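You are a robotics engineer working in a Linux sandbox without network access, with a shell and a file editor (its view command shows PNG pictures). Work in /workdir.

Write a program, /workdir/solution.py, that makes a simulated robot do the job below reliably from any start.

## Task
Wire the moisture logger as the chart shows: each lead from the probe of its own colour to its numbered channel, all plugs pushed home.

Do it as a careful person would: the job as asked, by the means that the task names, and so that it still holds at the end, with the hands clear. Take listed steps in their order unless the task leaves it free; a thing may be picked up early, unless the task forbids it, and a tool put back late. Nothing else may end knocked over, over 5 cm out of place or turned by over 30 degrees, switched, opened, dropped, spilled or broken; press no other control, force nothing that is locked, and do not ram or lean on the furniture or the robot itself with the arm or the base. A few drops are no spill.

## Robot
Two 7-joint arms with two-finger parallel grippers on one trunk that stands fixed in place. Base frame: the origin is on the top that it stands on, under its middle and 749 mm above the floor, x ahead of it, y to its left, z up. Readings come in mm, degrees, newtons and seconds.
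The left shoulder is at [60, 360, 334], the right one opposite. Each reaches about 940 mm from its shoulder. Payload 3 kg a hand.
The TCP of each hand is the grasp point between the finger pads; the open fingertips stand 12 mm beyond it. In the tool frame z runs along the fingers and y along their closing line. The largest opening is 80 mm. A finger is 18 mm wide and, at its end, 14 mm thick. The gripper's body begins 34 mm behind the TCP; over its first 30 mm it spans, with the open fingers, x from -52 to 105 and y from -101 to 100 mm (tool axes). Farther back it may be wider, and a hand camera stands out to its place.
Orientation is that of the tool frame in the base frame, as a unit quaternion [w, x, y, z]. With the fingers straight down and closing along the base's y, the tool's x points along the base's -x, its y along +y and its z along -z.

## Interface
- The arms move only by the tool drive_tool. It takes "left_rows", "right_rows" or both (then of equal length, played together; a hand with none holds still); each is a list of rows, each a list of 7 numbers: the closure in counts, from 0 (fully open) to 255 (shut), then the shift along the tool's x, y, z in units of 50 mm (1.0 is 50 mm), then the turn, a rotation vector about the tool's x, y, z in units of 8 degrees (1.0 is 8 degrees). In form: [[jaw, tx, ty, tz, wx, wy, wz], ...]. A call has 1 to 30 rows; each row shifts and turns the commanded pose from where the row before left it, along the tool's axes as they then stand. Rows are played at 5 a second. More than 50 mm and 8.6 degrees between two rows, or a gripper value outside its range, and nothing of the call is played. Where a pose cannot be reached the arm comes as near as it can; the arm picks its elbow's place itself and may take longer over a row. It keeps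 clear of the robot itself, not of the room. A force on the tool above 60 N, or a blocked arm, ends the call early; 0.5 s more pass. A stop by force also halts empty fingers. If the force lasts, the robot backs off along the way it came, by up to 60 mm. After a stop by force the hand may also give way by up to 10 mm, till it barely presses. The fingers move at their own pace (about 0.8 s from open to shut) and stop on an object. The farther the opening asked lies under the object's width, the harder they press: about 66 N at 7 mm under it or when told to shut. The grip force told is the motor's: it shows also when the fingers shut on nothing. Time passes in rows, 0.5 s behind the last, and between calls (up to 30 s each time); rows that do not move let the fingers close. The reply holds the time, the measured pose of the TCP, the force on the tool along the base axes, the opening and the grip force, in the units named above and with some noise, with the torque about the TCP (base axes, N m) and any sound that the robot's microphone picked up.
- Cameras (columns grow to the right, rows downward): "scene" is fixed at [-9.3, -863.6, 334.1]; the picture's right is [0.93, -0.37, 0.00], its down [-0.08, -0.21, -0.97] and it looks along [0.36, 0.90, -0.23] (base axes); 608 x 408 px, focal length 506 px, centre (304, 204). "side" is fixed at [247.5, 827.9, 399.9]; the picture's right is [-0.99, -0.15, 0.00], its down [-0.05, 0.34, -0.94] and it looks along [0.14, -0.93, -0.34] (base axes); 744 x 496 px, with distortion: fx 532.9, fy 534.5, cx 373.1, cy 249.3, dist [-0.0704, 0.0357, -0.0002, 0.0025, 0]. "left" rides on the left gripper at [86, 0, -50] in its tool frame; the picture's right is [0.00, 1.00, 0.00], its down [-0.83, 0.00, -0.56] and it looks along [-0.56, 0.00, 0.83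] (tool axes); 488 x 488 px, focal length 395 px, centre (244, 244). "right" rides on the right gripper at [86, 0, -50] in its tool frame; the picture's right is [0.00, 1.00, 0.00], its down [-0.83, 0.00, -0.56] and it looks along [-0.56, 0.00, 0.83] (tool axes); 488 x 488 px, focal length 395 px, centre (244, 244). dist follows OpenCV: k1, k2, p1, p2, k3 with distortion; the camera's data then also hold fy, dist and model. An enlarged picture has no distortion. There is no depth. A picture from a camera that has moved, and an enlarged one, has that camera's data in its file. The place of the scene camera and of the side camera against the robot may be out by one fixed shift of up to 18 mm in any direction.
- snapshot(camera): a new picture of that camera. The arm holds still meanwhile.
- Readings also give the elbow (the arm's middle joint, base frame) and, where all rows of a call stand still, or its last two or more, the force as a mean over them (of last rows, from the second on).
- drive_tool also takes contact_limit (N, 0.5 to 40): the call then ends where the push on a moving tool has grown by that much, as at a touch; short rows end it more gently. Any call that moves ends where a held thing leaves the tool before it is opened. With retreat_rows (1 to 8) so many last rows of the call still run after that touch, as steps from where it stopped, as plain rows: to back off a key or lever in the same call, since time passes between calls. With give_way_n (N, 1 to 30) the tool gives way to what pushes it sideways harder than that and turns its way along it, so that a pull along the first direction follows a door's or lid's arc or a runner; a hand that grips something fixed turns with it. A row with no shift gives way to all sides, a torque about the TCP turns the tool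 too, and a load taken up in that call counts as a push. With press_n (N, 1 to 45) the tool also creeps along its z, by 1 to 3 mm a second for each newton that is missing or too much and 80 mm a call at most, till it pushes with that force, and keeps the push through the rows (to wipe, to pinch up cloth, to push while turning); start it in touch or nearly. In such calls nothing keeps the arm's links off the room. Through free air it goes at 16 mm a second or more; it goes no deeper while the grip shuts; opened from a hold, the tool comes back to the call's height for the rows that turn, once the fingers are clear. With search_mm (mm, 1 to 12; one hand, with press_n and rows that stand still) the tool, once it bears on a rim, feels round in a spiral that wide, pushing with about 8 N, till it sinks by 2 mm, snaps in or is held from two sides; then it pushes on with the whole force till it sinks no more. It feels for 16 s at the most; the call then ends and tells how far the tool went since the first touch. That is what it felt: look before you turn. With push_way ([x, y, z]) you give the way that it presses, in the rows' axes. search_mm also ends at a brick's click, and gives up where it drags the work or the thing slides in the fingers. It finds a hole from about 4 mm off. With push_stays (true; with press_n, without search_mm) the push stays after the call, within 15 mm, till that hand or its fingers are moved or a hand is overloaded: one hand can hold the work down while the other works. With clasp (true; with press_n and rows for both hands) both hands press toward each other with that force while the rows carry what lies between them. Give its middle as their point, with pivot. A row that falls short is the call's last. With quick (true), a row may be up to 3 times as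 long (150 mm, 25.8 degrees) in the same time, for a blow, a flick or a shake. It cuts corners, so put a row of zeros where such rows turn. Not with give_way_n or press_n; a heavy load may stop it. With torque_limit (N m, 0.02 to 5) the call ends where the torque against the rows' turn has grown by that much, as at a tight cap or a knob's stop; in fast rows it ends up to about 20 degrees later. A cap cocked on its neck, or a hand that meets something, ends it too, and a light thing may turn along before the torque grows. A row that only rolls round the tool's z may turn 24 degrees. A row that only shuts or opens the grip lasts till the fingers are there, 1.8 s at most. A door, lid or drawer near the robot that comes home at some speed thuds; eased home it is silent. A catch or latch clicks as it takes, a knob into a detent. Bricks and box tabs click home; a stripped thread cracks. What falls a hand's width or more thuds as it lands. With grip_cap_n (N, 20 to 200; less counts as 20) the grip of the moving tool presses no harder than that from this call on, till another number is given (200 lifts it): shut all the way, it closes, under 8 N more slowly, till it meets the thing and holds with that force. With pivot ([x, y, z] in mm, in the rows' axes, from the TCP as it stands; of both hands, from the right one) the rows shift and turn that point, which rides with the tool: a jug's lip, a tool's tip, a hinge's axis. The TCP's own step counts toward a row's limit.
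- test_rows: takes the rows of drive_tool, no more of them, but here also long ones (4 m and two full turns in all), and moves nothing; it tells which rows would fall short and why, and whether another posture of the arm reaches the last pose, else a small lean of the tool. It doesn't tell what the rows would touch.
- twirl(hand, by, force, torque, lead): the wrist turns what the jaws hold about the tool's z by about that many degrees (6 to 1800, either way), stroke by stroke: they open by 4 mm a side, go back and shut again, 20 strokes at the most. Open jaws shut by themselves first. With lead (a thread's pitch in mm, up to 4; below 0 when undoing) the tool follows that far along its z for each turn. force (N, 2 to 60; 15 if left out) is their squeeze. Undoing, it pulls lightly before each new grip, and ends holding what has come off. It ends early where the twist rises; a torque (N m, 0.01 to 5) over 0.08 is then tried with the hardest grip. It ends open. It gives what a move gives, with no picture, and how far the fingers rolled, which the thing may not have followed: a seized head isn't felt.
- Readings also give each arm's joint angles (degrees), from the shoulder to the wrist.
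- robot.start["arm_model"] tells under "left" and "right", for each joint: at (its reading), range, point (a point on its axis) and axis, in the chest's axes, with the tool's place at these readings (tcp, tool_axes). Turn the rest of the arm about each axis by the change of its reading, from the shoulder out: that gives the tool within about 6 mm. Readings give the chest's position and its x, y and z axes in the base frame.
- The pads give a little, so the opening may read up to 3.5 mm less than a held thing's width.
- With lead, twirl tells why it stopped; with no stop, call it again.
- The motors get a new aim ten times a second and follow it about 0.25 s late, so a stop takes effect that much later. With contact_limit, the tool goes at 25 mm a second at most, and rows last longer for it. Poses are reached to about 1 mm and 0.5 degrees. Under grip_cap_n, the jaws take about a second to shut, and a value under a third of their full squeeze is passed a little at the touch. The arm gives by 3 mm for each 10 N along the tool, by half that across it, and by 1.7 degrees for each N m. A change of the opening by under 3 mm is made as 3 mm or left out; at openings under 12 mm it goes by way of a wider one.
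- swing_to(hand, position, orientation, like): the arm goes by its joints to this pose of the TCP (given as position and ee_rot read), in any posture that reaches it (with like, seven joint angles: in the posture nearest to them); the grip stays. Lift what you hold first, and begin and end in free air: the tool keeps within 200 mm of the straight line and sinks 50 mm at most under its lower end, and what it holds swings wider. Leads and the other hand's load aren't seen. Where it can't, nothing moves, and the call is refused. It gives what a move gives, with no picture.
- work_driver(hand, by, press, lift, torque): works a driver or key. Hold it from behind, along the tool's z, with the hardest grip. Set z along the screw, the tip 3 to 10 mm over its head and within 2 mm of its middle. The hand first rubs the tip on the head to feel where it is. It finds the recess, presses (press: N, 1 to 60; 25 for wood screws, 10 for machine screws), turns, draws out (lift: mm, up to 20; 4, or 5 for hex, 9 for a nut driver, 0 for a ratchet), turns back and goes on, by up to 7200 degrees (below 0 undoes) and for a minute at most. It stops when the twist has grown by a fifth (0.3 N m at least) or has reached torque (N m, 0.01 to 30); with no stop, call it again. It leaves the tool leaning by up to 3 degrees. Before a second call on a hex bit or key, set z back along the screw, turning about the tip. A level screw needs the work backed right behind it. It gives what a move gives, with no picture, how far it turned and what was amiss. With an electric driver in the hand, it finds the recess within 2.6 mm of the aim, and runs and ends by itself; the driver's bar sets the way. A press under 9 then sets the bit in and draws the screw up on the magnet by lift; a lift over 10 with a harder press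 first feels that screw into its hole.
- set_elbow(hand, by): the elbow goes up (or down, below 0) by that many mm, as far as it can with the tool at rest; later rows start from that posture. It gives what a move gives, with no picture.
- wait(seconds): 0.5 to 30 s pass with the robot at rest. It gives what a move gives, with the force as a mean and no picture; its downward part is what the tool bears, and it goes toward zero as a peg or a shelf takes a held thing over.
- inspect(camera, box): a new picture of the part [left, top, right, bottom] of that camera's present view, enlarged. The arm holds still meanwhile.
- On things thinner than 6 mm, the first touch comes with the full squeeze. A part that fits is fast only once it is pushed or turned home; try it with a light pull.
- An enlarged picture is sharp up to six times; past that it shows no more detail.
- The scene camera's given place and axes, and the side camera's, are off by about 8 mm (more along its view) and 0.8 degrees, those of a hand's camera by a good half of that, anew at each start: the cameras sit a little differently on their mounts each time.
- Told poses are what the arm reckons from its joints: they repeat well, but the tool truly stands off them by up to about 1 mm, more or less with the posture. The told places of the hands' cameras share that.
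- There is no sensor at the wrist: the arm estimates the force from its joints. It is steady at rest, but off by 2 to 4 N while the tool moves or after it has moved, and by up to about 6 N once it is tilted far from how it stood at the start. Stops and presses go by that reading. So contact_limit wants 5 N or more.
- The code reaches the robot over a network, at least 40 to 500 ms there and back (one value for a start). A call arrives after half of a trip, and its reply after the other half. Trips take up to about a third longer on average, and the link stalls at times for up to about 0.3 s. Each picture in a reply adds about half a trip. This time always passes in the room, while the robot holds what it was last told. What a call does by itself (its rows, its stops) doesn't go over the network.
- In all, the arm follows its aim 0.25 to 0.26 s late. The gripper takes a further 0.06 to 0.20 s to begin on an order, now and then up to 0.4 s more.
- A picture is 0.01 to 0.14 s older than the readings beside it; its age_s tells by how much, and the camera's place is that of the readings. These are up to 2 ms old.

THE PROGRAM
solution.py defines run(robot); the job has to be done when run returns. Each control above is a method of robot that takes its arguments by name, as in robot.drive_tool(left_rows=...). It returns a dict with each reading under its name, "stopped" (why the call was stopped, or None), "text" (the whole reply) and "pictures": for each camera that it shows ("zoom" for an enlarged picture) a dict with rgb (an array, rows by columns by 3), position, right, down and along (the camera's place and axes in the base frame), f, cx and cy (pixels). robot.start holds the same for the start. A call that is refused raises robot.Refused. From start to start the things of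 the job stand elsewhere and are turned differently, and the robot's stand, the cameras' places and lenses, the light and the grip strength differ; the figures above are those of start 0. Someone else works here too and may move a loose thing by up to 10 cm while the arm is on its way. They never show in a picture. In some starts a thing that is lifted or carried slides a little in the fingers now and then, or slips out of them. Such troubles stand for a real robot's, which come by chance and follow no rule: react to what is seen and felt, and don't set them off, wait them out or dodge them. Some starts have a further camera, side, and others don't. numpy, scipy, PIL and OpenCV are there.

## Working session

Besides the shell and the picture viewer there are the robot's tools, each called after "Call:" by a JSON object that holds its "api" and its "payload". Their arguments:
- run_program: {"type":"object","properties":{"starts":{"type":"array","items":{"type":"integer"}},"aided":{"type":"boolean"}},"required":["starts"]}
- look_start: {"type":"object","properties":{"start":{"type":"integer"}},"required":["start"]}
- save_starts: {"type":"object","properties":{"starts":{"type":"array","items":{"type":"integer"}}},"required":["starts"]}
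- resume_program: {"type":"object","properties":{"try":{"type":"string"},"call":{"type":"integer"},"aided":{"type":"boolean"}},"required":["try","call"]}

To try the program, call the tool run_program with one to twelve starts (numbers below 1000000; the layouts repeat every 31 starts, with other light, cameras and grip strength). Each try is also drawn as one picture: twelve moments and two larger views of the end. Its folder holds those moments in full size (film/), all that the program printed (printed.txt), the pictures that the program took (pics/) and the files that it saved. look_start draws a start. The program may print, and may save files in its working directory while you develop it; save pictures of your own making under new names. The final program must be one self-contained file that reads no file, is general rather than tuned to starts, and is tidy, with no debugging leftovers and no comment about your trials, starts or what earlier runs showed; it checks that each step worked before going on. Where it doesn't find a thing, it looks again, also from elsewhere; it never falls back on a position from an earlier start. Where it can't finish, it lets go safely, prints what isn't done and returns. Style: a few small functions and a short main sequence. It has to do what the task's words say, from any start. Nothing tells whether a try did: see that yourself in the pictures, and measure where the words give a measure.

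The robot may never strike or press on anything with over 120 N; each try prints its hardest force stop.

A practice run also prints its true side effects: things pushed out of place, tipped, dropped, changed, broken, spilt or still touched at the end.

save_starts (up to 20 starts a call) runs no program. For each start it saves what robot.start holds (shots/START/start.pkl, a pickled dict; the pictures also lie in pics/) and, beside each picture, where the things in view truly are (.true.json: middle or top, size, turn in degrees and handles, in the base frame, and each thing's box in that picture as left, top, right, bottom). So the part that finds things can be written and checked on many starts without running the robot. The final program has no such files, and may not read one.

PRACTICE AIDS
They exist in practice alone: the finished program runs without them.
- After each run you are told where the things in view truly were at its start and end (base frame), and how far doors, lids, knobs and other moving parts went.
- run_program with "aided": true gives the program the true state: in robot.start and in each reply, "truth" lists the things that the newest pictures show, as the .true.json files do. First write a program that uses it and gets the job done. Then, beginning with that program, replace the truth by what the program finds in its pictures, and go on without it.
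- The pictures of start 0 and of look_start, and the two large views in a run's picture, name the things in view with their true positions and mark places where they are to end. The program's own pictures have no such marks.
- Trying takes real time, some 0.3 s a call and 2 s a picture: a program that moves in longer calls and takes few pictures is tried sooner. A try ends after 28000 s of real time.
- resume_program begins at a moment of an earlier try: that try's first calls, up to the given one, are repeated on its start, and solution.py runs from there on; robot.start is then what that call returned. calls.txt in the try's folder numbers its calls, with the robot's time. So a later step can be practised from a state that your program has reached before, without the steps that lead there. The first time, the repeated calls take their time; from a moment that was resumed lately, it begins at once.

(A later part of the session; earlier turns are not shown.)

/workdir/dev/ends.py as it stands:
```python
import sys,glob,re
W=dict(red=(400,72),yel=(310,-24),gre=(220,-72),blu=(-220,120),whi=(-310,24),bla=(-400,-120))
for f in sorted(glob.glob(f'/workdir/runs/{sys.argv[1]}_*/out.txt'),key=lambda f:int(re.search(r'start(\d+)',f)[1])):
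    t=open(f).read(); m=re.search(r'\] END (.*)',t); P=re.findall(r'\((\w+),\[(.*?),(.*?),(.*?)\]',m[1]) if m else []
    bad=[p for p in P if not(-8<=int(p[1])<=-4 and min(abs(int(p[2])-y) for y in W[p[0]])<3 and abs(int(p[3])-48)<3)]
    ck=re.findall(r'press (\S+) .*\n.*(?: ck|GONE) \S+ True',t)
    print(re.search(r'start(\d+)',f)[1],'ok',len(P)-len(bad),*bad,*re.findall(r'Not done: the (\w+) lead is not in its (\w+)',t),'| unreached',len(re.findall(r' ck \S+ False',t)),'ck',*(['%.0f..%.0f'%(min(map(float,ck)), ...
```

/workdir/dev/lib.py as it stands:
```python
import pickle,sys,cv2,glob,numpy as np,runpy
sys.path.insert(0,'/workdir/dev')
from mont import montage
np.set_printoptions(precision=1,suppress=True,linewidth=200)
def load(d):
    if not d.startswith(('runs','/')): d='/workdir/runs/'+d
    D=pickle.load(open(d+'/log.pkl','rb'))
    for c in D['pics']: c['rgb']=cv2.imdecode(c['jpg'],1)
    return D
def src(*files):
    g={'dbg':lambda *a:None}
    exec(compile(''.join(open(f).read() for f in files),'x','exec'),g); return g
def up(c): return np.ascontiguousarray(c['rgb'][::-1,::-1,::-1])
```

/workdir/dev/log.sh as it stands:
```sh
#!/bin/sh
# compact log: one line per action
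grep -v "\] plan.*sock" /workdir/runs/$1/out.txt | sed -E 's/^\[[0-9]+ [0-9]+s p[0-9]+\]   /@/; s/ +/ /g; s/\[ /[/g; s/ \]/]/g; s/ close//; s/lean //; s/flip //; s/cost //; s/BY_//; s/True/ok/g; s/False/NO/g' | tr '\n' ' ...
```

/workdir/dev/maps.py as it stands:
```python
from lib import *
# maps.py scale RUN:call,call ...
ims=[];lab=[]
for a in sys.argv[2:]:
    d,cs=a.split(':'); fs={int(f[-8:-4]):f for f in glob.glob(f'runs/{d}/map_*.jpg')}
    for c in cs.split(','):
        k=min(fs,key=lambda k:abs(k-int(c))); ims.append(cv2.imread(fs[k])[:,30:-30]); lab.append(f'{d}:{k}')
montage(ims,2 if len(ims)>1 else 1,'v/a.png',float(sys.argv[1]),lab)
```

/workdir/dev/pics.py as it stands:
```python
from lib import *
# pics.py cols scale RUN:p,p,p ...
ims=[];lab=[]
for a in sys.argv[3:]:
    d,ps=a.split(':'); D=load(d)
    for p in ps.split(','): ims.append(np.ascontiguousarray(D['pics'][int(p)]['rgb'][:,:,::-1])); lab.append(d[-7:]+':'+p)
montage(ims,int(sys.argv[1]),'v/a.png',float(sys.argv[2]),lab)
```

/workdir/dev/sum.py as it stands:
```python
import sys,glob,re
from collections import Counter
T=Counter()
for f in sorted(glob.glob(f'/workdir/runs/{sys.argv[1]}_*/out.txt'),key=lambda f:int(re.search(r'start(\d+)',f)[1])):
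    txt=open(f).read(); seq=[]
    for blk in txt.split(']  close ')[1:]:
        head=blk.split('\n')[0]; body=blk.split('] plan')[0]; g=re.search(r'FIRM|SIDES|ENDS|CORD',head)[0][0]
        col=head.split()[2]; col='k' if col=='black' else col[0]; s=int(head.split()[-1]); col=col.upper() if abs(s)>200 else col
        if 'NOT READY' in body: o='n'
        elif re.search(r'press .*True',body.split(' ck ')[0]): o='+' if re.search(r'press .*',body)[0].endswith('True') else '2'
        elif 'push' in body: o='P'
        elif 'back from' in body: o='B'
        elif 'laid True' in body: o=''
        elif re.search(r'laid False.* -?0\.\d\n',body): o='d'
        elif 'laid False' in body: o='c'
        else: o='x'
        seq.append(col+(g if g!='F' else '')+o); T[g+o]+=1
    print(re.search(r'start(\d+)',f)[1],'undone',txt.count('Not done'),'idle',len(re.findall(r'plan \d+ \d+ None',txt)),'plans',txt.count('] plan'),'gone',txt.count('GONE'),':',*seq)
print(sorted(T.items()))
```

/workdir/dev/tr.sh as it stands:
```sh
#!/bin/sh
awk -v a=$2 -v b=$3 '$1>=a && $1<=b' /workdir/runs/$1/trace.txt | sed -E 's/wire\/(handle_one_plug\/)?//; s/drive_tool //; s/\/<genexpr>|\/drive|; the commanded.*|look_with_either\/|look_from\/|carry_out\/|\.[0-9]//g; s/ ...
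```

Call:
{"api": "run_program", "payload": {"starts": [125,134,127,150,151,153,124,126,128,130,131,132], "aided": true}}

```text
start 125: the program ran to its end; ended at 3333 s after 1402 calls; force stops 0; side effects: none; picture: runs/031_start125/film.png
truly, at the start (base frame, mm): red lead middle [335.0, 160.0, -2.0]; red plug middle [534.0, 326.0, 3.0], turned -53.0 degrees; red plug middle [140.0, -9.0, 3.0], turned 114.0 degrees; yellow lead middle [224.0, 253.0, -2.0]; yellow plug middle [369.0, 448.0, 3.0], turned 167.0 degrees; yellow plug middle [-3.0, 146.0, 3.0], turned -48.0 degrees; green lead middle [353.0, 33.0, 0.0]; green plug middle [530.0, 183.0, 3.0], turned -104.0 degrees; green plug middle [147.0, -92.0, 3.0], turned -88.0 degrees; blue lead middle [394.0, 261.0, -1.0]; blue plug middle [607.0, 423.0, 3.0], turned 128.0 degrees; blue plug middle [173.0, 109.0, 3.0], turned -57.0 degrees; white lead middle [432.0, 145.0, -2.0]; white plug middle [642.0, 293.0, 3.0], turned -79.0 degrees; white plug middle [222.0, -13.0, 3.0], turned 115.0 degrees; black lead middle [261.0, 155.0, -2.0]
truly, at the end (base frame, mm): red lead middle [534.0, 233.0, 29.0]; red plug middle [732.0, 318.0, 44.0], turned -136.0 degrees; red plug middle [494.0, 93.0, 44.0], turned 44.0 degrees; yellow lead middle [470.0, 182.0, 29.0]; yellow plug middle [667.0, 256.0, 44.0], turned -136.0 degrees; yellow plug middle [425.0, 27.0, 44.0], turned -136.0 degrees; green lead middle [404.0, 151.0, 12.0]; green plug middle [602.0, 195.0, 44.0], turned 43.0 degrees; green plug middle [390.0, -6.0, 44.0], turned 45.0 degrees; blue lead middle [350.0, 89.0, 18.0]; blue plug middle [529.0, 126.0, 44.0], turned -137.0 degrees; blue plug middle [282.0,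 -108.0, 44.0], turned 43.0 degrees; white lead middle [314.0, 29.0, 27.0]; white plug middle [460.0, 60.0, 44.0], turned 44.0 degrees; white plug middle [217.0, -169.0, 44.0], turned -137.0 degrees; black lead middle [164.0, -44.0, 18.0]

start 134: the program ran to its end; ended at 3161 s after 1402 calls; force stops 0; side effects: none; picture: runs/031_start134/film.png
truly, at the start (base frame, mm): red lead middle [419.0, 213.0, -1.0]; red plug middle [572.0, 418.0, 3.0], turned -4.0 degrees; red plug middle [221.0, 33.0, 3.0], turned 138.0 degrees; yellow lead middle [340.0, 317.0, 1.0]; yellow plug middle [486.0, 516.0, 3.0], turned 128.0 degrees; yellow plug middle [175.0, 149.0, 3.0], turned -86.0 degrees; green lead middle [322.0, -12.0, -1.0]; green plug middle [529.0, 153.0, 3.0], turned -37.0 degrees; green plug middle [140.0, -200.0, 3.0], turned 117.0 degrees; blue lead middle [302.0, 155.0, -1.0]; blue plug middle [465.0, 359.0, 3.0], turned 157.0 degrees; blue plug middle [141.0, -52.0, 3.0], turned -31.0 degrees; white lead middle [400.0, 77.0, 0.0]; white plug middle [569.0, 275.0, 3.0], turned -35.0 degrees; white plug middle [172.0, -52.0, 3.0], turned 114.0 degrees; black lead middle [220.0, 115.0, -2.0]
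truly, at the end (base frame, mm): red lead middle [521.0, 278.0, 14.0]; red plug middle [726.0, 344.0, 44.0], turned -134.0 degrees; red plug middle [498.0, 108.0, 44.0], turned -137.0 degrees; yellow lead middle [477.0, 245.0, 23.0]; yellow plug middle [663.0, 279.0, 44.0], turned 46.0 degrees; yellow plug middle [432.0, 39.0, 44.0], turned 50.0 degrees; green lead middle [414.0, 185.0, 13.0]; green plug middle [601.0, 215.0, 44.0], turned -134.0 degrees; green plug middle [398.0, 4.0, 44.0], turned -134.0 degrees; blue lead middle [332.0, 96.0, 17.0]; blue plug middle [531.0, 142.0, 44.0], turned -134.0 degrees; blue plug middle [296.0, -102.0, 44.0], turned -140.0 degrees; white lead middle [267.0, 33.0, 18.0]; white plug middle [465.0, 73.0, 44.0], turned -134.0 degrees; white plug middle [233.0, -167.0, 44.0], turned -134.0 degrees; black lead middle [174.0, -45.0, 17.0]

start 127: the program ran to its end; ended at 2950 s after 1454 calls; force stops 1, the hardest at 60 N; side effects: none; picture: runs/031_start127/film.png
truly, at the start (base frame, mm): red lead middle [438.0, -6.0, 3.0]; red plug middle [411.0, 249.0, 6.0], turned -13.0 degrees; red plug middle [482.0, -264.0, 6.0], turned 176.0 degrees; yellow lead middle [267.0, -221.0, 2.0]; yellow plug middle [270.0, 46.0, 6.0], turned -179.0 degrees; yellow plug middle [242.0, -488.0, 6.0], turned -11.0 degrees; green lead middle [406.0, -157.0, 2.0]; green plug middle [429.0, 105.0, 6.0], turned 164.0 degrees; green plug middle [369.0, -418.0, 6.0], turned -20.0 degrees; blue lead middle [311.0, -55.0, 2.0]; blue plug middle [334.0, 210.0, 6.0], turned -16.0 degrees; blue plug middle [302.0, -320.0, 6.0], turned -176.0 degrees; white lead middle [412.0, -158.0, 2.0]; white plug middle [359.0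, 104.0, 6.0], turned -170.0 degrees; white plug middle [466.0, -414.0, 6.0], turned -4.0 degrees; black lead middle [231.0, -17.0, 2.0]
truly, at the end (base frame, mm): red lead middle [353.0, 111.0, 19.0]; red plug middle [459.0, 286.0, 47.0], turned 93.0 degrees; red plug middle [477.0, -42.0, 47.0], turned 99.0 degrees; yellow lead middle [391.0, 2.0, 33.0]; yellow plug middle [464.0, 196.0, 47.0], turned 93.0 degrees; yellow plug middle [482.0, -138.0, 47.0], turned -87.0 degrees; green lead middle [358.0, -59.0, 22.0]; green plug middle [469.0, 106.0, 47.0], turned 93.0 degrees; green plug middle [485.0, -186.0, 47.0], turned 93.0 degrees; blue lead middle [369.0, -165.0, 24.0]; blue plug middle [475.0, 6.0, 47.0], turned -88.0 degrees; blue plug middle [493.0, -333.0, 47.0], turned 94.0 degrees; white lead middle [385.0, -267.0, 16.0]; white plug middle [480.0, -90.0, 47.0], turned -87.0 degrees; white plug middle [498.0, -423.0, 47.0], turned 92.0 degrees; black lead middle [368.0, -387.0, 20.0]

start 150: the program ran to its end; ended at 2475 s after 1271 calls; force stops 0; side effects: none; picture: runs/031_start150/film.png
truly, at the start (base frame, mm): red lead middle [315.0, -15.0, -4.0]; red plug middle [335.0, 234.0, 1.0], turned -15.0 degrees; red plug middle [327.0, -267.0, 1.0], turned 168.0 degrees; yellow lead middle [159.0, 82.0, -4.0]; yellow plug middle [241.0, 310.0, 1.0], turned 129.0 degrees; yellow plug middle [179.0, -180.0, 1.0], turned -2.0 degrees; green lead middle [356.0, -41.0, -2.0]; green plug middle [441.0, 147.0, 1.0], turned 110.0 degrees; green plug middle [415.0, -293.0, 1.0], turned 11.0 degrees; blue lead middle [287.0, -36.0, -2.0]; blue plug middle [277.0, 230.0, 1.0], turned -172.0 degrees; blue plug middle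 [268.0, -303.0, 1.0], turned -7.0 degrees; white lead middle [380.0, -27.0, -4.0]; white plug middle [353.0, 236.0, 1.0], turned 5.0 degrees; white plug middle [381.0, -294.0, 1.0], turned -179.0 degrees; black lead middle [262.0, 79.0, -4.0]
truly, at the end (base frame, mm): red lead middle [358.0, 232.0, 16.0]; red plug middle [468.0, 382.0, 42.0], turned -91.0 degrees; red plug middle [472.0, 54.0, 42.0], turned -90.0 degrees; yellow lead middle [356.0, 124.0, 18.0]; yellow plug middle [469.0, 292.0, 42.0], turned 59.0 degrees; yellow plug middle [473.0, -42.0, 42.0], turned -89.0 degrees; green lead middle [351.0, 49.0, 11.0]; green plug middle [470.0, 202.0, 42.0], turned 91.0 degrees; green plug middle [474.0, -90.0, 42.0], turned -89.0 degrees; blue lead middle [360.0, -78.0, 19.0]; blue plug middle [471.0, 102.0, 42.0], turned -89.0 degrees; blue plug middle [475.0, -238.0, 42.0], turned -88.0 degrees; white lead middle [362.0, -160.0, 18.0]; white plug middle [472.0, 6.0, 42.0], turned 90.0 degrees; white plug middle [476.0, -328.0, 42.0], turned 90.0 degrees; black lead middle [362.0, -259.0, 13.0]

start 151: the program ran to its end; ended at 3203 s after 1464 calls; force stops 0; side effects: none; picture: runs/031_start151/film.png
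truly, at the start (base frame, mm): red lead middle [285.0, -89.0, -3.0]; red plug middle [265.0, 153.0, 1.0], turned 6.0 degrees; red plug middle [292.0, -345.0, 1.0], turned -162.0 degrees; yellow lead middle [215.0, -173.0, -2.0]; yellow plug middle [106.0, 59.0, 1.0], turned 44.0 degrees; yellow plug middle [233.0, -435.0, 1.0], turned -174.0 degrees; green lead middle [396.0, -96.0, -4.0]; green plug middle [384.0, 146.0, 1.0], turned -145.0 degrees; green plug middle [394.0, -328.0, 1.0], turned 43.0 degrees; blue lead middle [273.0, -42.0, -3.0]; blue plug middle [267.0, 197.0, 1.0], turned -132.0 degrees; blue plug middle [267.0, -295.0, 1.0], turned 15.0 degrees; white lead middle [356.0, -107.0, -2.0]; white plug middle [320.0, 153.0, 1.0], turned 9.0 degrees; white plug middle [320.0, -367.0, 1.0], turned 168.0 degrees; black lead middle [210.0, -9.0, -1.0]
truly, at the end (base frame, mm): red lead middle [346.0, 162.0, 28.0]; red plug middle [423.0, 330.0, 42.0], turned -88.0 degrees; red plug middle [432.0, 2.0, 42.0], turned -88.0 degrees; yellow lead middle [328.0, 53.0, 24.0]; yellow plug middle [426.0, 240.0, 42.0], turned 92.0 degrees; yellow plug middle [435.0, -93.0, 42.0], turned 91.0 degrees; green lead middle [310.0, 6.0, 12.0]; green plug middle [428.0, 150.0, 42.0], turned -88.0 degrees; green plug middle [436.0, -141.0, 42.0], turned -89.0 degrees; blue lead middle [324.0, -117.0, 17.0]; blue plug middle [431.0, 50.0, 42.0], turned 91.0 degrees; blue plug middle [440.0, -289.0, 42.0], turned 93.0 degrees; white lead middle [326.0, -211.0, 15.0]; white plug middle [433.0, -46.0, 42.0], turned 92.0 degrees; white plug middle [442.0, -379.0, 42.0], turned 91.0 degrees; black lead middle [314.0, -335.0, 15.0]

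start 153: the program ran to its end; ended at 2122 s after 1022 calls; force stops 0; side effects: none; picture: runs/031_start153/film.png
truly, at the start (base frame, mm): red lead middle [332.0, 16.0, 0.0]; red plug middle [276.0, 240.0, 4.0], turned -38.0 degrees; red plug middle [324.0, -204.0, 4.0], turned 137.0 degrees; yellow lead middle [207.0, 2.0, 1.0]; yellow plug middle [170.0, 262.0, 4.0], turned -178.0 degrees; yellow plug middle [233.0, -258.0, 4.0], turned -8.0 degrees; green lead middle [427.0, -164.0, 2.0]; green plug middle [374.0, 96.0, 4.0], turned -162.0 degrees; green plug middle [452.0, -428.0, 4.0], turned 9.0 degrees; blue lead middle [278.0, -195.0, 0.0]; blue plug middle [240.0, 70.0, 4.0], turned -172.0 degrees; blue plug middle [318.0, -460.0, 4.0], turned 9.0 degrees; white lead middle [415.0, 4.0, 0.0]; white plug middle [386.0, 270.0, 4.0], turned 7.0 degrees; white plug middle [443.0, -263.0, 4.0], turned -174.0 degrees; black lead middle [195.0, -113.0, 0.0]
truly, at the end (base frame, mm): red lead middle [328.0, 135.0, 18.0]; red plug middle [425.0, 317.0, 45.0], turned -83.0 degrees; red plug middle [463.0, -9.0, 45.0], turned -84.0 degrees; yellow lead middle [342.0, 47.0, 20.0]; yellow plug middle [435.0, 227.0, 45.0], turned 95.0 degrees; yellow plug middle [474.0, -104.0, 45.0], turned -85.0 degrees; green lead middle [345.0, -36.0, 16.0]; green plug middle [446.0, 138.0, 45.0], turned -83.0 degrees; green plug middle [480.0, -152.0, 45.0], turned -86.0 degrees; blue lead middle [365.0, -143.0, 22.0]; blue plug middle [458.0, 38.0, 45.0], turned 96.0 degrees; blue plug middle [497.0, -299.0, 45.0], turned 101.0 degrees; white lead middle [388.0, -220.0, 20.0]; white plug middle [469.0, -57.0, 45.0], turned -83.0 degrees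; white plug middle [508.0, -388.0, 45.0], turned 96.0 degrees; black lead middle [432.0, -154.0, 36.0]

start 124: the program ran to its end; ended at 4752 s after 2153 calls; force stops 0; side effects: none; picture: runs/031_start124/film.png
truly, at the start (base frame, mm): red lead middle [428.0, -107.0, -6.0]; red plug middle [364.0, 152.0, -2.0], turned 20.0 degrees; red plug middle [435.0, -371.0, -2.0], turned 168.0 degrees; yellow lead middle [198.0, -21.0, -6.0]; yellow plug middle [171.0, 242.0, -2.0], turned -173.0 degrees; yellow plug middle [248.0, -283.0, -2.0], turned 8.0 degrees; green lead middle [435.0, 75.0, -6.0]; green plug middle [368.0, 326.0, -2.0], turned -150.0 degrees; green plug middle [498.0, -184.0, -2.0], turned 18.0 degrees; blue lead middle [318.0, -96.0, -6.0]; blue plug middle [282.0, 169.0, -2.0], turned -172.0 degrees; blue plug middle [357.0, -361.0, -2.0], turned 8.0 degrees; white lead middle [356.0, -68.0, -4.0]; white plug middle [324.0, 171.0, -2.0], turned -27.0 degrees; white plug middle [424.0, -307.0, -2.0], turned 169.0 degrees; black lead middle [247.0, 12.0, -6.0]
truly, at the end (base frame, mm): red lead middle [385.0, 106.0, 27.0]; red plug middle [381.0, 291.0, -2.0], turned -84.0 degrees; red plug middle [471.0, 91.0, 39.0], turned 98.0 degrees; yellow lead middle [354.0, 165.0, 14.0]; yellow plug middle [443.0, 328.0, 39.0], turned 95.0 degrees; yellow plug middle [483.0, -3.0, 39.0], turned -85.0 degrees; green lead middle [387.0, 90.0, 19.0]; green plug middle [454.0, 239.0, 39.0], turned 96.0 degrees; green plug middle [489.0, -51.0, 40.0], turned -83.0 degrees; blue lead middle [375.0, -45.0, 12.0]; blue plug middle [466.0, 139.0, 39.0], turned -70.0 degrees; blue plug middle [507.0, -198.0, 39.0], turned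 -87.0 degrees; white lead middle [384.0, -139.0, 14.0]; white plug middle [477.0, 44.0, 39.0], turned -83.0 degrees; white plug middle [518.0, -287.0, 39.0], turned -84.0 degrees; black lead middle [454.0, -174.0, 39.0]

start 126: the program ran to its end; ended at 2670 s after 1202 calls; force stops 0; side effects: none; picture: runs/031_start126/film.png
truly, at the start (base frame, mm): red lead middle [356.0, -47.0, -2.0]; red plug middle [339.0, 216.0, 3.0], turned -168.0 degrees; red plug middle [322.0, -308.0, 3.0], turned -3.0 degrees; yellow lead middle [183.0, -30.0, -2.0]; yellow plug middle [140.0, 233.0, 3.0], turned -171.0 degrees; yellow plug middle [198.0, -292.0, 3.0], turned -16.0 degrees; green lead middle [457.0, -43.0, -2.0]; green plug middle [445.0, 223.0, 3.0], turned -178.0 degrees; green plug middle [426.0, -306.0, 3.0], turned -20.0 degrees; blue lead middle [310.0, -72.0, -2.0]; blue plug middle [308.0, 188.0, 3.0], turned -164.0 degrees; blue plug middle [258.0, -332.0, 3.0], turned -9.0 degrees; white lead middle [426.0, -88.0, -1.0]; white plug middle [425.0, 172.0, 3.0], turned 13.0 degrees; white plug middle [385.0, -350.0, 3.0], turned 177.0 degrees; black lead middle [242.0, -194.0, -2.0]
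truly, at the end (base frame, mm): red lead middle [382.0, 134.0, 19.0]; red plug middle [500.0, 306.0, 44.0], turned 91.0 degrees; red plug middle [487.0, -22.0, 44.0], turned 89.0 degrees; yellow lead middle [377.0, 50.0, 22.0]; yellow plug middle [496.0, 216.0, 44.0], turned 86.0 degrees; yellow plug middle [483.0, -117.0, 44.0], turned 87.0 degrees; green lead middle [364.0, -21.0, 13.0]; green plug middle [492.0, 126.0, 43.0], turned 86.0 degrees; green plug middle [481.0, -165.0, 43.0], turned -105.0 degrees; blue lead middle [369.0, -141.0, 20.0]; blue plug middle [488.0, 26.0, 44.0], turned -91.0 degrees; blue plug middle [475.0, -313.0, 44.0], turned -93.0 degrees; white lead middle [363.0, -233.0, 17.0]; white plug middle [485.0, -69.0, 43.0], turned -92.0 degrees; white plug middle [471.0, -403.0, 44.0], turned -93.0 degrees; black lead middle [345.0, -348.0, 17.0]

start 128: the program ran to its end; ended at 3071 s after 1414 calls; force stops 0; side effects: none; picture: runs/031_start128/film.png
truly, at the start (base frame, mm): red lead middle [309.0, -32.0, -2.0]; red plug middle [267.0, 213.0, 14.0], turned 36.0 degrees; red plug middle [294.0, -297.0, 0.0], turned -179.0 degrees; yellow lead middle [223.0, -31.0, -4.0]; yellow plug middle [185.0, 215.0, 0.0], turned -132.0 degrees; yellow plug middle [160.0, -289.0, 0.0], turned -20.0 degrees; green lead middle [410.0, -27.0, -4.0]; green plug middle [385.0, 224.0, 0.0], turned 169.0 degrees; green plug middle [411.0, -284.0, 0.0], turned -2.0 degrees; blue lead middle [317.0, -32.0, -1.0]; blue plug middle [306.0, 221.0, 0.0], turned -168.0 degrees; blue plug middle [235.0, -278.0, 0.0], turned -19.0 degrees; white lead middle [346.0, 63.0, -4.0]; white plug middle [365.0, 330.0, 0.0], turned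 -4.0 degrees; white plug middle [324.0, -204.0, 0.0], turned 175.0 degrees; black lead middle [244.0, -70.0, -4.0]
truly, at the end (base frame, mm): red lead middle [385.0, 217.0, 15.0]; red plug middle [519.0, 371.0, 41.0], turned -97.0 degrees; red plug middle [481.0, 45.0, 41.0], turned -97.0 degrees; yellow lead middle [377.0, 131.0, 15.0]; yellow plug middle [508.0, 282.0, 41.0], turned 82.0 degrees; yellow plug middle [470.0, -50.0, 41.0], turned -97.0 degrees; green lead middle [372.0, 43.0, 13.0]; green plug middle [498.0, 192.0, 41.0], turned -97.0 degrees; green plug middle [464.0, -98.0, 42.0], turned 80.0 degrees; blue lead middle [357.0, -63.0, 15.0]; blue plug middle [487.0, 93.0, 41.0], turned 82.0 degrees; blue plug middle [447.0, -245.0, 41.0], turned 84.0 degrees; white lead middle [359.0, -142.0, 19.0]; white plug middle [475.0, -2.0, 41.0], turned -119.0 degrees; white plug middle [437.0, -334.0, 42.0], turned 83.0 degrees; black lead middle [334.0, -279.0, 24.0]

start 130: the program ran to its end; ended at 3506 s after 1731 calls; force stops 1, the hardest at 60 N; side effects: none; picture: runs/031_start130/film.png
truly, at the start (base frame, mm): red lead middle [411.0, 81.0, -2.0]; red plug middle [365.0, 345.0, 2.0], turned 10.0 degrees; red plug middle [456.0, -183.0, 2.0], turned -171.0 degrees; yellow lead middle [172.0, -16.0, -2.0]; yellow plug middle [160.0, 202.0, 2.0], turned 125.0 degrees; yellow plug middle [165.0, -242.0, 2.0], turned -48.0 degrees; green lead middle [440.0, -27.0, -1.0]; green plug middle [456.0, 229.0, 2.0], turned -176.0 degrees; green plug middle [457.0, -292.0, 2.0], turned 4.0 degrees; blue lead middle [390.0, -158.0, -1.0]; blue plug middle [234.0, 20.0, 2.0], turned 72.0 degrees; blue plug middle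 [418.0, -414.0, 2.0], turned 179.0 degrees; white lead middle [388.0, 1.0, -2.0]; white plug middle [335.0, 260.0, 2.0], turned 26.0 degrees; white plug middle [379.0, -262.0, 2.0], turned 162.0 degrees; black lead middle [223.0, -117.0, -2.0]
truly, at the end (base frame, mm): red lead middle [353.0, 215.0, 18.0]; red plug middle [466.0, 374.0, 43.0], turned -88.0 degrees; red plug middle [475.0, 46.0, 43.0], turned -88.0 degrees; yellow lead middle [358.0, 116.0, 21.0]; yellow plug middle [468.0, 284.0, 43.0], turned -86.0 degrees; yellow plug middle [477.0, -50.0, 43.0], turned -89.0 degrees; green lead middle [356.0, 53.0, 12.0]; green plug middle [471.0, 194.0, 43.0], turned 89.0 degrees; green plug middle [479.0, -98.0, 43.0], turned -96.0 degrees; blue lead middle [414.0, -90.0, 26.0]; blue plug middle [474.0, 94.0, 43.0], turned 92.0 degrees; blue plug middle [483.0, -246.0, 43.0], turned 91.0 degrees; white lead middle [372.0, -172.0, 17.0]; white plug middle [476.0, -2.0, 43.0], turned -88.0 degrees; white plug middle [485.0, -336.0, 43.0], turned -89.0 degrees; black lead middle [356.0, -290.0, 17.0]

start 131: the program ran to its end; ended at 2690 s after 1103 calls; force stops 0; side effects: none; picture: runs/031_start131/film.png
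truly, at the start (base frame, mm): red lead middle [334.0, -187.0, -5.0]; red plug middle [315.0, 79.0, 0.0], turned 12.0 degrees; red plug middle [341.0, -453.0, 0.0], turned -176.0 degrees; yellow lead middle [198.0, -10.0, -5.0]; yellow plug middle [196.0, 257.0, 0.0], turned -173.0 degrees; yellow plug middle [208.0, -278.0, 0.0], turned 0.0 degrees; green lead middle [456.0, -179.0, -5.0]; green plug middle [405.0, 82.0, 0.0], turned -163.0 degrees; green plug middle [444.0, -441.0, 0.0], turned -16.0 degrees; blue lead middle [296.0, -152.0, -5.0]; blue plug middle [278.0, 111.0, 0.0], turned -166.0 degrees; blue plug middle [318.0, -414.0, 0.0], turned 16.0 degrees; white lead middle [362.0, -101.0, -5.0]; white plug middle [369.0, 152.0, 0.0], turned -41.0 degrees; white plug middle [379.0, -368.0, 0.0], turned -176.0 degrees; black lead middle [225.0, -131.0, -2.0]
truly, at the end (base frame, mm): red lead middle [353.0, 139.0, 13.0]; red plug middle [454.0, 307.0, 41.0], turned 93.0 degrees; red plug middle [477.0, -21.0, 41.0], turned -86.0 degrees; yellow lead middle [357.0, 42.0, 17.0]; yellow plug middle [460.0, 217.0, 41.0], turned 87.0 degrees; yellow plug middle [484.0, -117.0, 41.0], turned -84.0 degrees; green lead middle [358.0, -42.0, 13.0]; green plug middle [467.0, 127.0, 40.0], turned -86.0 degrees; green plug middle [487.0, -164.0, 41.0], turned -87.0 degrees; blue lead middle [371.0, -152.0, 19.0]; blue plug middle [474.0, 27.0, 41.0], turned -85.0 degrees; blue plug middle [497.0, -312.0, 41.0], turned 158.0 degrees; white lead middle [384.0, -34.0, 3.0]; white plug middle [480.0, -69.0, 41.0], turned -86.0 degrees; white plug middle [356.0, -164.0, 0.0], turned 33.0 degrees; black lead middle [377.0, -372.0, 17.0]

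start 132: the program ran to its end; ended at 3002 s after 1295 calls; force stops 0; side effects: none; picture: runs/031_start132/film.png
truly, at the start (base frame, mm): red lead middle [421.0, 18.0, 2.0]; red plug middle [405.0, 274.0, 4.0], turned -146.0 degrees; red plug middle [380.0, -243.0, 4.0], turned 1.0 degrees; yellow lead middle [260.0, 114.0, 0.0]; yellow plug middle [239.0, 380.0, 4.0], turned 179.0 degrees; yellow plug middle [276.0, -151.0, 4.0], turned 0.0 degrees; green lead middle [446.0, 41.0, 0.0]; green plug middle [446.0, 305.0, 4.0], turned -179.0 degrees; green plug middle [463.0, -218.0, 4.0], turned 47.0 degrees; blue lead middle [349.0, 11.0, 0.0]; blue plug middle [295.0, 264.0, 4.0], turned -171.0 degrees; blue plug middle [315.0, -246.0, 4.0], turned -17.0 degrees; white lead middle [399.0, -72.0, 0.0]; white plug middle [356.0, 193.0, 4.0], turned 9.0 degrees; white plug middle [441.0, -337.0, 4.0], turned -171.0 degrees; black lead middle [198.0, 6.0, 0.0]
truly, at the end (base frame, mm): red lead middle [386.0, 217.0, 18.0]; red plug middle [471.0, 410.0, 45.0], turned -85.0 degrees; red plug middle [498.0, 83.0, 45.0], turned 97.0 degrees; yellow lead middle [377.0, 147.0, 21.0]; yellow plug middle [478.0, 320.0, 45.0], turned 93.0 degrees; yellow plug middle [505.0, -13.0, 45.0], turned -86.0 degrees; green lead middle [383.0, 102.0, 17.0]; green plug middle [486.0, 230.0, 45.0], turned 94.0 degrees; green plug middle [509.0, -61.0, 45.0], turned -86.0 degrees; blue lead middle [395.0, -49.0, 21.0]; blue plug middle [494.0, 131.0, 45.0], turned -84.0 degrees; blue plug middle [521.0, -208.0, 45.0], turned -93.0 degrees; white lead middle [401.0, -147.0, 18.0]; white plug middle [501.0, 35.0, 45.0], turned -85.0 degrees;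 white plug middle [528.0, -298.0, 45.0], turned -85.0 degrees; black lead middle [397.0, -262.0, 19.0]
```

```bash
cd /workdir; cp -r src dev/src_031; python3 dev/ends.py 031; python3 dev/sum.py 031; grep -h "drape" runs/031_*/out.txt | awk '{print $6}' | sort -n | uniq -c | tail -32 | awk '{printf "%s:%s ", $2,$1}'; grep -c HOOKED runs/031_*/out.txt | tr '\n' ' '
```

```text
124 ok 9 ('red', '-73', '280', '7') ('red', 'probe') | unreached 0 ck resnap 0
125 ok 10 | unreached 0 ck -18..-8 resnap 0
126 ok 10 | unreached 0 ck -12..-6 resnap 0
127 ok 10 | unreached 0 ck -16..-10 resnap 0
128 ok 10 | unreached 0 ck -18..-7 resnap 0
130 ok 10 | unreached 0 ck -16..-8 resnap 0
131 ok 9 ('whi', '-137', '-63', '7') ('white', 'probe') | unreached 0 ck resnap 0
132 ok 10 | unreached 0 ck -15..3 resnap 0
134 ok 10 | unreached 0 ck -16..-8 resnap 0
150 ok 10 | unreached 1 ck -10..-8 resnap 0
151 ok 10 | unreached 0 ck -18..-10 resnap 0
153 ok 10 ('black', 'probe') | unreached 0 ck resnap 0
124 undone 1 idle 12 plans 65 gone 0 : wS RS gE GE G+ gS g+ rE r+ WE W+ w+ b+ B+ k+ KE K+ Y+ y+ RE RB RB RB RB RB RS RB RB RS RE RB RS RB RSc REn REn REn Rn Rn Rn RC RS RB RSx RSc RSn RSn RSn REn REn REn RC RB RB RCx RE RE RB RS RS RB
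125 undone 0 idle 0 plans 23 gone 0 : RE GS G+ gE g+ bS wE r+ R+ WSc b+ BE B+ k+ KC K+ wE ySn ySn ySn yC y+ Y+ w+ W+
126 undone 0 idle 0 plans 20 gone 0 : wE gE GE G+ gE g+ rS WE W+ w+ r+ R+ BE B+ b+ KE K+ k+ Y+ y+
127 undone 0 idle 0 plans 24 gone 0 : bS wS GE RE R+ rE r+ gE WE W+ wE w+ g+ G+ B+ bE b+ yE y+ YE Y+ KSn KSn KS K+ k+
128 undone 0 idle 0 plans 24 gone 0 : gE g+ GE G+ rS w+ W+ RS R+ rE r+ B+ bE b+ KE k+ Kn Kn Kn KSn KSn KSn KEn KEn KEn KSn KSn KSn KE K+ Y+ y+
130 undone 0 idle 0 plans 36 gone 0 : GEc gE G+ g+ wS rE R+ r+ W+ w+ BEc BE BS BEc bEx b+ BS BE BS BE BE BS BS BS BE BE BS BS BS B+ KE K+ k+ YE Y+ y+
131 undone 1 idle 18 plans 41 gone 0 : RE wS gE g+ GE G+ wE w+ WEx WSc r+ RE R+ B+ b+ KCB KE kE k+ K+ Y+ y+
132 undone 0 idle 0 plans 23 gone 0 : wS GE G+ gE g+ r+ RE R+ WE W+ wE w+ B+ bE b+ YE Y+ y+ KS kE k+ KE K+
134 undone 0 idle 0 plans 27 gone 0 : wE gE g+ GCc GS G+ r+ RE R+ WSn WSB WEn WEn WEn B+ b+ KE kE k+ KCc KE K+ wS y+ Y+ W+ wEc wSc wEc w+
150 undone 0 idle 0 plans 22 gone 0 : RE wE G+ gE g+ rS WE W+ wSc w+ kS R+ rE r+ B+ b+ K+ kE k+ YE Y+ y+
151 undone 0 idle 0 plans 25 gone 0 : RS wE GE G+ gE g+ rS w+ W+ bS RE R+ rE rE rC r+ b+ BE B+ KS K+ k+ yE y+ Y+
153 undone 1 idle 18 plans 39 gone 0 : rS gE wE w+ WE W+ g+ GE G+ R+ r+ b+ B+ YSn YC Y+ y+ KE KC kSn kS kP k+
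[('C', 7), ('CB', 1), ('Cc', 2), ('Cx', 1), ('E', 88), ('Ec', 5), ('En', 12), ('Ex', 2), ('F+', 141), ('FB', 14), ('FP', 1), ('Fn', 6), ('S', 40), ('SB', 1), ('Sc', 6), ('Sn', 17), ('Sx', 1)]
0.0000:403 0.0001:7 0.0002:2 0.0003:1 0.0005:1 0.0037:1 0.0051:1 0.0084:1 0.0132:1 0.0626:1 0.1258:1 runs/031_start124/out.txt:3 runs/031_start125/out.txt:0 runs/031_start126/out.txt:1 runs/031_start127/out.txt:0 runs/031_start128/out.txt:0 runs/031_start130/out.txt:0 runs/031_start131/out.txt:0 runs/031_start132/out.txt:0 runs/031_start134/out.txt:2 runs/031_start150/out.txt:0 runs/031_start151/out.txt:0 runs/031_start153/out.txt:0 
```

```bash
cd /workdir; sh dev/log.sh 031_start124 | head -24 | cut -c1-230; echo; sh dev/log.sh 031_start131 | head -16 | cut -c1-230; echo;  sh dev/log.sh 031_start153 | grep -v None | tail -12 | cut -c1-330
```

```text
[33 44s p6] left 5 [-0.8 1.8 -5.3 -0.5 0.1 -0.4] [487.1 21.6 -8.8] 7.0
[62 84s p12] right 10 [0.9 0.4 4. -0.1 -0.1 0.1] [487. 21.6 -8.8] 6.9
[76 106s p15] chart 0.1087702049995678 0.41080085177312264
[76 106s p15] b-220 w-310 k-400 r400 y310 g220 r72 y-24 g-72 b120 w24 k-120 [-383.1 387.5] [-470.2 -327.2]
[86 119s p18] order grwbky
[100 143s p22] 0 12 white (-149,160,56) SIDES right 0 0 2.0 -> (-275,100) sock 24 took [-0.6 -0. 0.2] 12.8 laid ok [0. 0.2 2.] 12.8 drape 0.0000 0.0000 0.0000
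[131 214s p29] 0 12 red (-104,133,104) SIDES right 16 180 2.2 -> (-335,0) sock 400 took [0.2 0.4 0.2] 12.8 laid ok [0.2 1.4 2.1] 12.8 drape 0.0000 0.0000 0.0000
[162 287s p36] 0 12 green (-17,-194,-81) ENDS right 18 0 3.9 -> (-146,-60) sock -72 took [-0.3 0.6 -1.3] 32.8 laid ok [-0.8 -0.3 1.5] 32.8 drape 0.0001 0.0000 0.0000
[193 363s p43] 0 12 green (-80,329,136) ENDS right 34 180 3.0 -> (-140,260) sock 220 took [-0.5 0.6 0.8] 32.8 laid ok [0.1 -0.8 1.3] 32.8 drape 0.0000 0.0000 0.0000
[224 431s p50] 0 12 green (-169,379,108) FIRM right 16 0 0.8 -> (-59,220) sock 220 took [-0.2 -0.6 0.] 12.6 push [-11.6 -0.2 0.9] press -3.5 [-24. -3. 2.] ok drape 0.0000 0.0000 0.0000
[270 534s p57] 1 11 green (-157,-102,-114) SIDES right 16 180 3.1 -> (-125,20) sock -72 took [-0.2 0.4 3.8] 12.6 laid ok [0.6 -0.8 0.6] 12.6 drape 0.0000 0.0000 0.0000
[301 600s p64] 1 11 green (-127,-1,-67) FIRM right 8 180 0.1 -> (-59,-72) sock -72 took [-0. 0.6 0.3] 12.8 push [-23.3 -0.6 3.1] push [-11.8 -0.2 -2.] press -3.9 [-28. -1. 2.] ok drape 0.0000 0.0000 0.0000
[350 712s p72] 2 10 red (-94,-370,-104) ENDS right 18 180 3.2 -> (-135,-316) sock 72 took [0.1 0.9 -1.] 32.8 laid ok [1.2 -0.1 1.8] 32.8 drape 0.0000 0.0000 0.0000
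[382 784s p79] 2 10 red (-137,-324,-61) FIRM left 16 0 0.3 -> (-59,72) sock 72 took [0. 0.6 0.] 12.6 push [-10.8 0.2 0.2] press -3.5 [-19. -1. -1.] ok drape 0.0158 0.0037 0.0004
[422 885s p85] plan 3 8 None
[432 900s p88] plan 3 8 None
[442 915s p91] plan 3 8 None
[452 930s p94] plan 3 8 None
[462 946s p97] plan 3 8 None
[472 963s p100] plan 3 8 None
[485 981s p104] 3 8 white (-100,-313,-91) ENDS right 18 180 2.7 -> (-140,-260) sock -310 took [0.3 -0.2 0.1] 32.8 laid ok [-0.4 -0.4 0.7] 32.8 drape 0.0000 0.0000 0.0000
[516 1047s p111] 3 7 white (-144,-262,-129) FIRM right 8 180 0.5 -> (-59,-310) sock -310 took [0.7 0.3 0.6] 12.6 push [-11.2 -0.1 0.2] press -3.6 [-28. -0. 3.] ok drape 0.0001 0.0000 0.0000
[562 1143s p118] 4 7 white (-264,98,97) FIRM right 16 0 0.6 -> (-59,24) sock 24 took [-0.4 0.1 0.] 12.4 push [-9.4 -0.5 0.1] press -2.1 [-20. -0. 2.] ok drape 0.0000 0.0000 0.0000
[606 1239s p125] 5 7 blue (-202,159,98) FIRM right 16 0 0.3 -> (-59,120) sock 120 took [0.8 -0. 0.4] 12.6 push [-18.7 -0.3 1.3] push [-12. -0.4 -0.6] press -3.8 [-24. -2. 2.] ok drape 0.0001 0.0000 0.0000

[33 53s p6] left 5 [7.6 -4.8 -0.3 -0.1 -0.1 -0.] [488.3 -91.8 -7.9] 3.9
[62 104s p12] right 10 [3.2 -1.4 4.4 -0.4 -0.2 -0.2] [488.9 -91.9 -7.2] 3.8
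[76 129s p15] chart 0.06808944353964153 0.446720646606232
[76 129s p15] b-221 w-310 k-400 r401 y310 g220 r72 y-24 g-72 b120 w24 k-120 [-397.8 479.7] [-446. -238.7]
[86 146s p18] order gwrbky
[99 168s p22] 0 12 red (-161,171,99) ENDS left 0 0 2.7 -> (-215,80) sock 401 took [0.3 0.7 1.3] 32.8 laid ok [-0.5 -0.5 1.1] 32.8 drape 0.0000 0.0000 0.0000
[131 251s p29] 0 12 white (-109,244,50) SIDES right 0 0 2.0 -> (-140,300) sock 24 took [0. 0.6 1.2] 12.6 laid ok [0.8 -0.1 1.5] 12.6 drape 0.0000 0.0000 0.0000
[162 329s p36] 0 12 green (-64,-336,-112) ENDS right 0 0 2.7 -> (-140,-420) sock -72 took [0.7 -0.2 2.3] 32.8 laid ok [0.7 -0.7 1.6] 32.8 drape 0.0000 0.0000 0.0000
[193 407s p43] 0 12 green (-153,-454,-89) FIRM right 8 180 0.5 -> (-59,-72) sock -72 took [0.3 -0.6 0.6] 13.0 push [-7.8 -0.3 -0.3] press -0.3 [-19. 1. 3.] ok drape 0.0000 0.0000 0.0000
[236 524s p50] 1 11 green (-84,24,103) ENDS right 18 180 2.9 -> (-140,80) sock 220 took [-0.5 0.7 -0.2] 32.8 laid ok [-0.8 -0.5 0.7] 32.8 drape 0.0000 0.0000 0.0000
[267 600s p57] 1 11 green (-139,96,84) FIRM right 8 0 0.1 -> (-59,220) sock 220 took [0.5 0.1 1.1] 12.6 push [-0.5 0.4 -0.8] press -3.4 [-7. -3. 1.] ok drape 0.0000 0.0000 0.0000
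[303 691s p64] 2 10 white (-118,455,45) ENDS right 0 180 3.3 -> (-140,380) sock 24 took [0.5 1.3 2.9] 32.8 laid ok [-0.1 0.2 1.3] 32.8 drape 0.0000 0.0000 0.0000
[334 768s p71] 2 10 white (-153,429,85) FIRM right 16 0 0.5 -> (-59,24) sock 24 took [-0.1 -0.2 1.5] 13.0 push [-9.5 0.3 -0.2] press -3.1 [-22. -1. 1.] ok drape 0.0000 0.0000 0.0000
[379 893s p78] 3 9 white (-145,-66,-59) ENDS left 0 180 3.0 -> (-145,-143) sock -310 took [0.3 1. 3.] 1.4 drape 0.0000 0.0000 0.0000
[408 959s p85] 3 9 white (-141,-57,-58) SIDES left 0 0 3.7 -> (-340,48) sock -310 took [0.3 0.4 0.4] 13.0 laid NO [191.4 -80.1 7.6] 13.0 drape 0.0000 0.0000 0.0000
[437 1023s p92] plan 3 9 None

[541 1155s p113] 8 4 yellow (-268,367,86) CORD 60 right 0 0 4.6 -> (-280,220) sock 310 took [0.3 0.3 0.] 3.0 laid ok [0.1 -0.7 0.7] 3.0 drape 0.0000 0.0000 0.0000
[572 1220s p120] 8 4 yellow (-276,281,86) FIRM right 16 0 0.5 -> (-59,310) sock 310 took [0.1 -0.2 0.2] 13.1 push [3.1 -1.3 -0.4] press 0.1 [1. -0. 0.] ok drape 0.0002 0.0000 0.0000
[606 1298s p127] 9 3 yellow (-260,-92,-100) FIRM left 16 0 0.4 -> (-59,-24) sock -24 took [0.3 0. -0.2] 13.1 push [0.3 -0.4 0.2] press -2.6 [-9. 3. -0.] ok drape 0.0000 0.0000 0.0000
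[643 1385s p134] 10 2 black (-301,-255,-90) ENDS right 34 180 4.3 -> (-149,-380) sock -400 took [0.4 1.1 -0.9] 33.1 laid ok [-0.7 -0.1 0.2] 0.0 drape 0.0000 0.0000 0.0000
[675 1471s p141] 10 2 black (-306,-249,-89) CORD 165 left 0 0 5.7 -> (-182,158) sock -400 took [1.5 -0.5 0.1] 3.0 laid ok [-0.1 -0.6 0.8] 3.0 drape 0.0001 0.0001 0.0000
[707 1549s p148] 10 2 black (-210,484,127) SIDES right 34 180 3.3 -> (-200,340) sock -120 NOT READY
[710 1555s p148] 10 2 black (-210,484,127) SIDES right 34 180 4.0 -> (-195,333) sock -120 took [0.2 0.1 -0.4] 13.1 laid ok [-0.8 0.3 1.] 13.1 drape 0.0000 0.0000 0.0000
[740 1622s p155] 10 2 black (-203,343,160) FIRM right 16 0 0.6 -> (-59,-120) sock -120 took [0. -0.2 -0.1] 13.1 push [-24.3 3.4 -6.6] push [9.6 4. 0.9] press 6.6 [-2. 2. 0.] NO press 1.5 [1. -0. -2.] NO press -2.1 [-0. 1. 0.] NO drape 0.0000 0.0000 0.0000
[805 1781s p163] 10 2 black (-215,-20,-120) FIRM right 16 0 1.1 -> (-59,-120) sock -120 took [-0.2 -0.2 -0.] 13.1 push [0.9 -0.4 -0.1] press -2.1 [-10. 0. 0.] ok drape 0.0001 0.0000 0.0000
[1020 2117s p223] END [(red,[-6,400,48]),(yel,[-7,309,48]),(gre,[-6,220,48]),(blu,[-6,119,48]),(red,[-7,72,48]),(whi,[-6,23,48]),(yel,[-7,-24,48]),(gre,[-7,-72,48]),(blu,[-7,-220,48]),(whi,[-7,-310,48])]
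Not done: the black lead is not in its probe.
real 1672 s, cpu 91 s
```

```bash
cd /workdir; python3 dev/maps.py 0.62 031_start124:131,422 031_start131:408,437 031_start153:675,740,805,842
```

```text
(no output)
```

View /workdir/v/a.png

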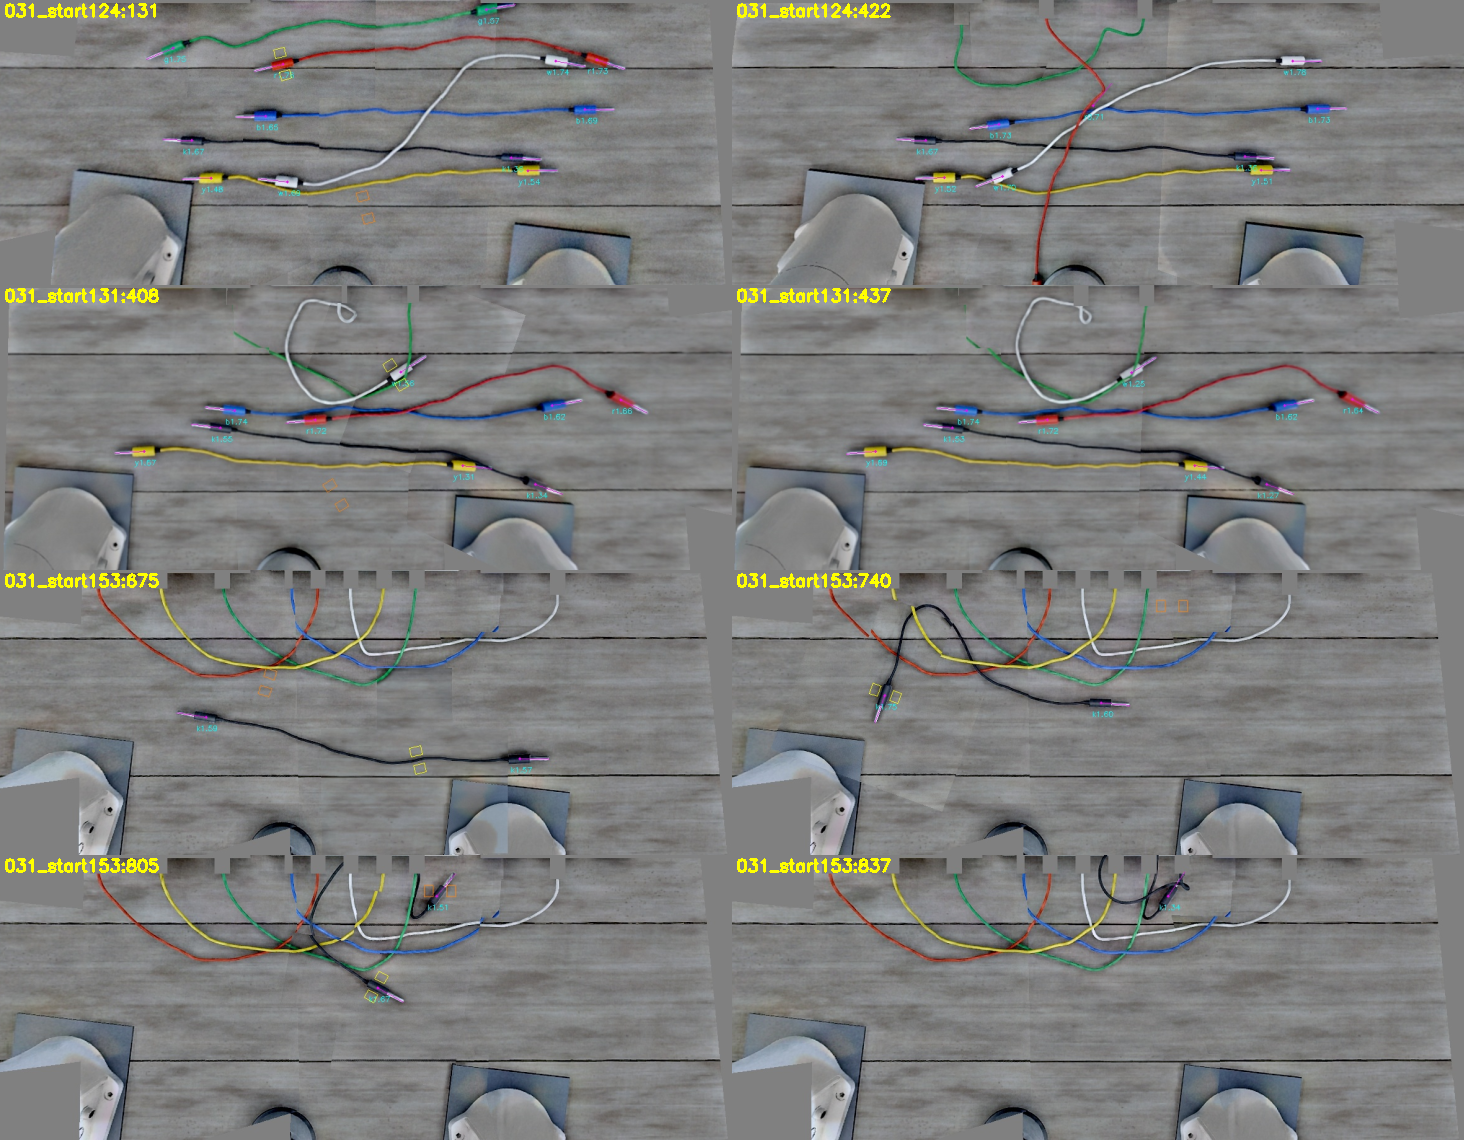

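```bash
cd /workdir; sh dev/tr.sh 031_start153 746 790 190 | cut -d' ' -f1,3-7,9- | sed 's/wire_lead.handle_one_plug.//' | head -24; python3 dev/pics.py 4 0.7 031_start153:156,157,158 031_start131:78,79,85,86,87
```

```text
746 right take/move posit=[239,236,11] ft_fo=[0,-1,3] grip_=21
747 right take/set_fingers posit=[239,236,11] ft_fo=[0,-1,3] grip_=13
748 snapshot None take/dbg_snap  pic
749 right move posit=[239,237,15] ft_fo=[1,-1,0] grip_=13
750 right move posit=[434,-205,50] ft_fo=[0,-1,-1] grip_=13
751 right push_home posit=[434,-205,50] ft_fo=[1,-1,-1] grip_=13
752 right push_home/enter posit=[447,-200,45] ft_fo=[-8,-3,-0] grip_=13 the right tool went since the first touch: [4, 4, -4]
753 snapshot None push_home/enter/dbg_snap  pic
754 right push_home/enter/move posit=[451,-199,50] ft_fo=[-2,-3,-0] grip_=13
755 right push_home/enter posit=[481,-195,53] ft_fo=[-1,0,-1] grip_=13 the right tool went since the first touch: [29, 4, 2] sto
756 right push_home/set_fingers posit=[481,-195,53] ft_fo=[0,-0,-1] grip_=21
757 right push_home/move posit=[454,-203,52] ft_fo=[-0,-0,0] grip_=21
758 right push_home/press_from_behind/set_fingers posit=[454,-203,52] ft_fo=[-0,0,-0] grip_=6
759 right push_home/press_from_behind/press/bear posit=[456,-202,52] ft_fo=[0,-0,-1] grip_=6
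760 right push_home/press_from_behind/press/bear posit=[459,-202,52] ft_fo=[0,-0,-1] grip_=6
761 right push_home/set_fingers posit=[459,-202,51] ft_fo=[0,-0,-1] grip_=20
762 right push_home/move posit=[481,-196,53] ft_fo=[-0,-1,-1] grip_=20
763 right push_home/set_fingers posit=[481,-196,53] ft_fo=[1,-1,-1] grip_=0
764 right push_home/press/bear posit=[479,-196,53] ft_fo=[1,-1,-2] grip_=0
765 right push_home/press/bear posit=[476,-196,52] ft_fo=[1,-1,-1] grip_=0
766 right push_home/press/bear posit=[474,-197,53] ft_fo=[0,-2,-1] grip_=0
767 right push_home/press/bear posit=[472,-197,53] ft_fo=[1,-1,-2] grip_=0
768 right push_home/press/bear posit=[469,-197,52] ft_fo=[1,-1,-2] grip_=0
769 right push_home/press/bear posit=[467,-197,53] ft_fo=[1,-1,-2] grip_=0
```

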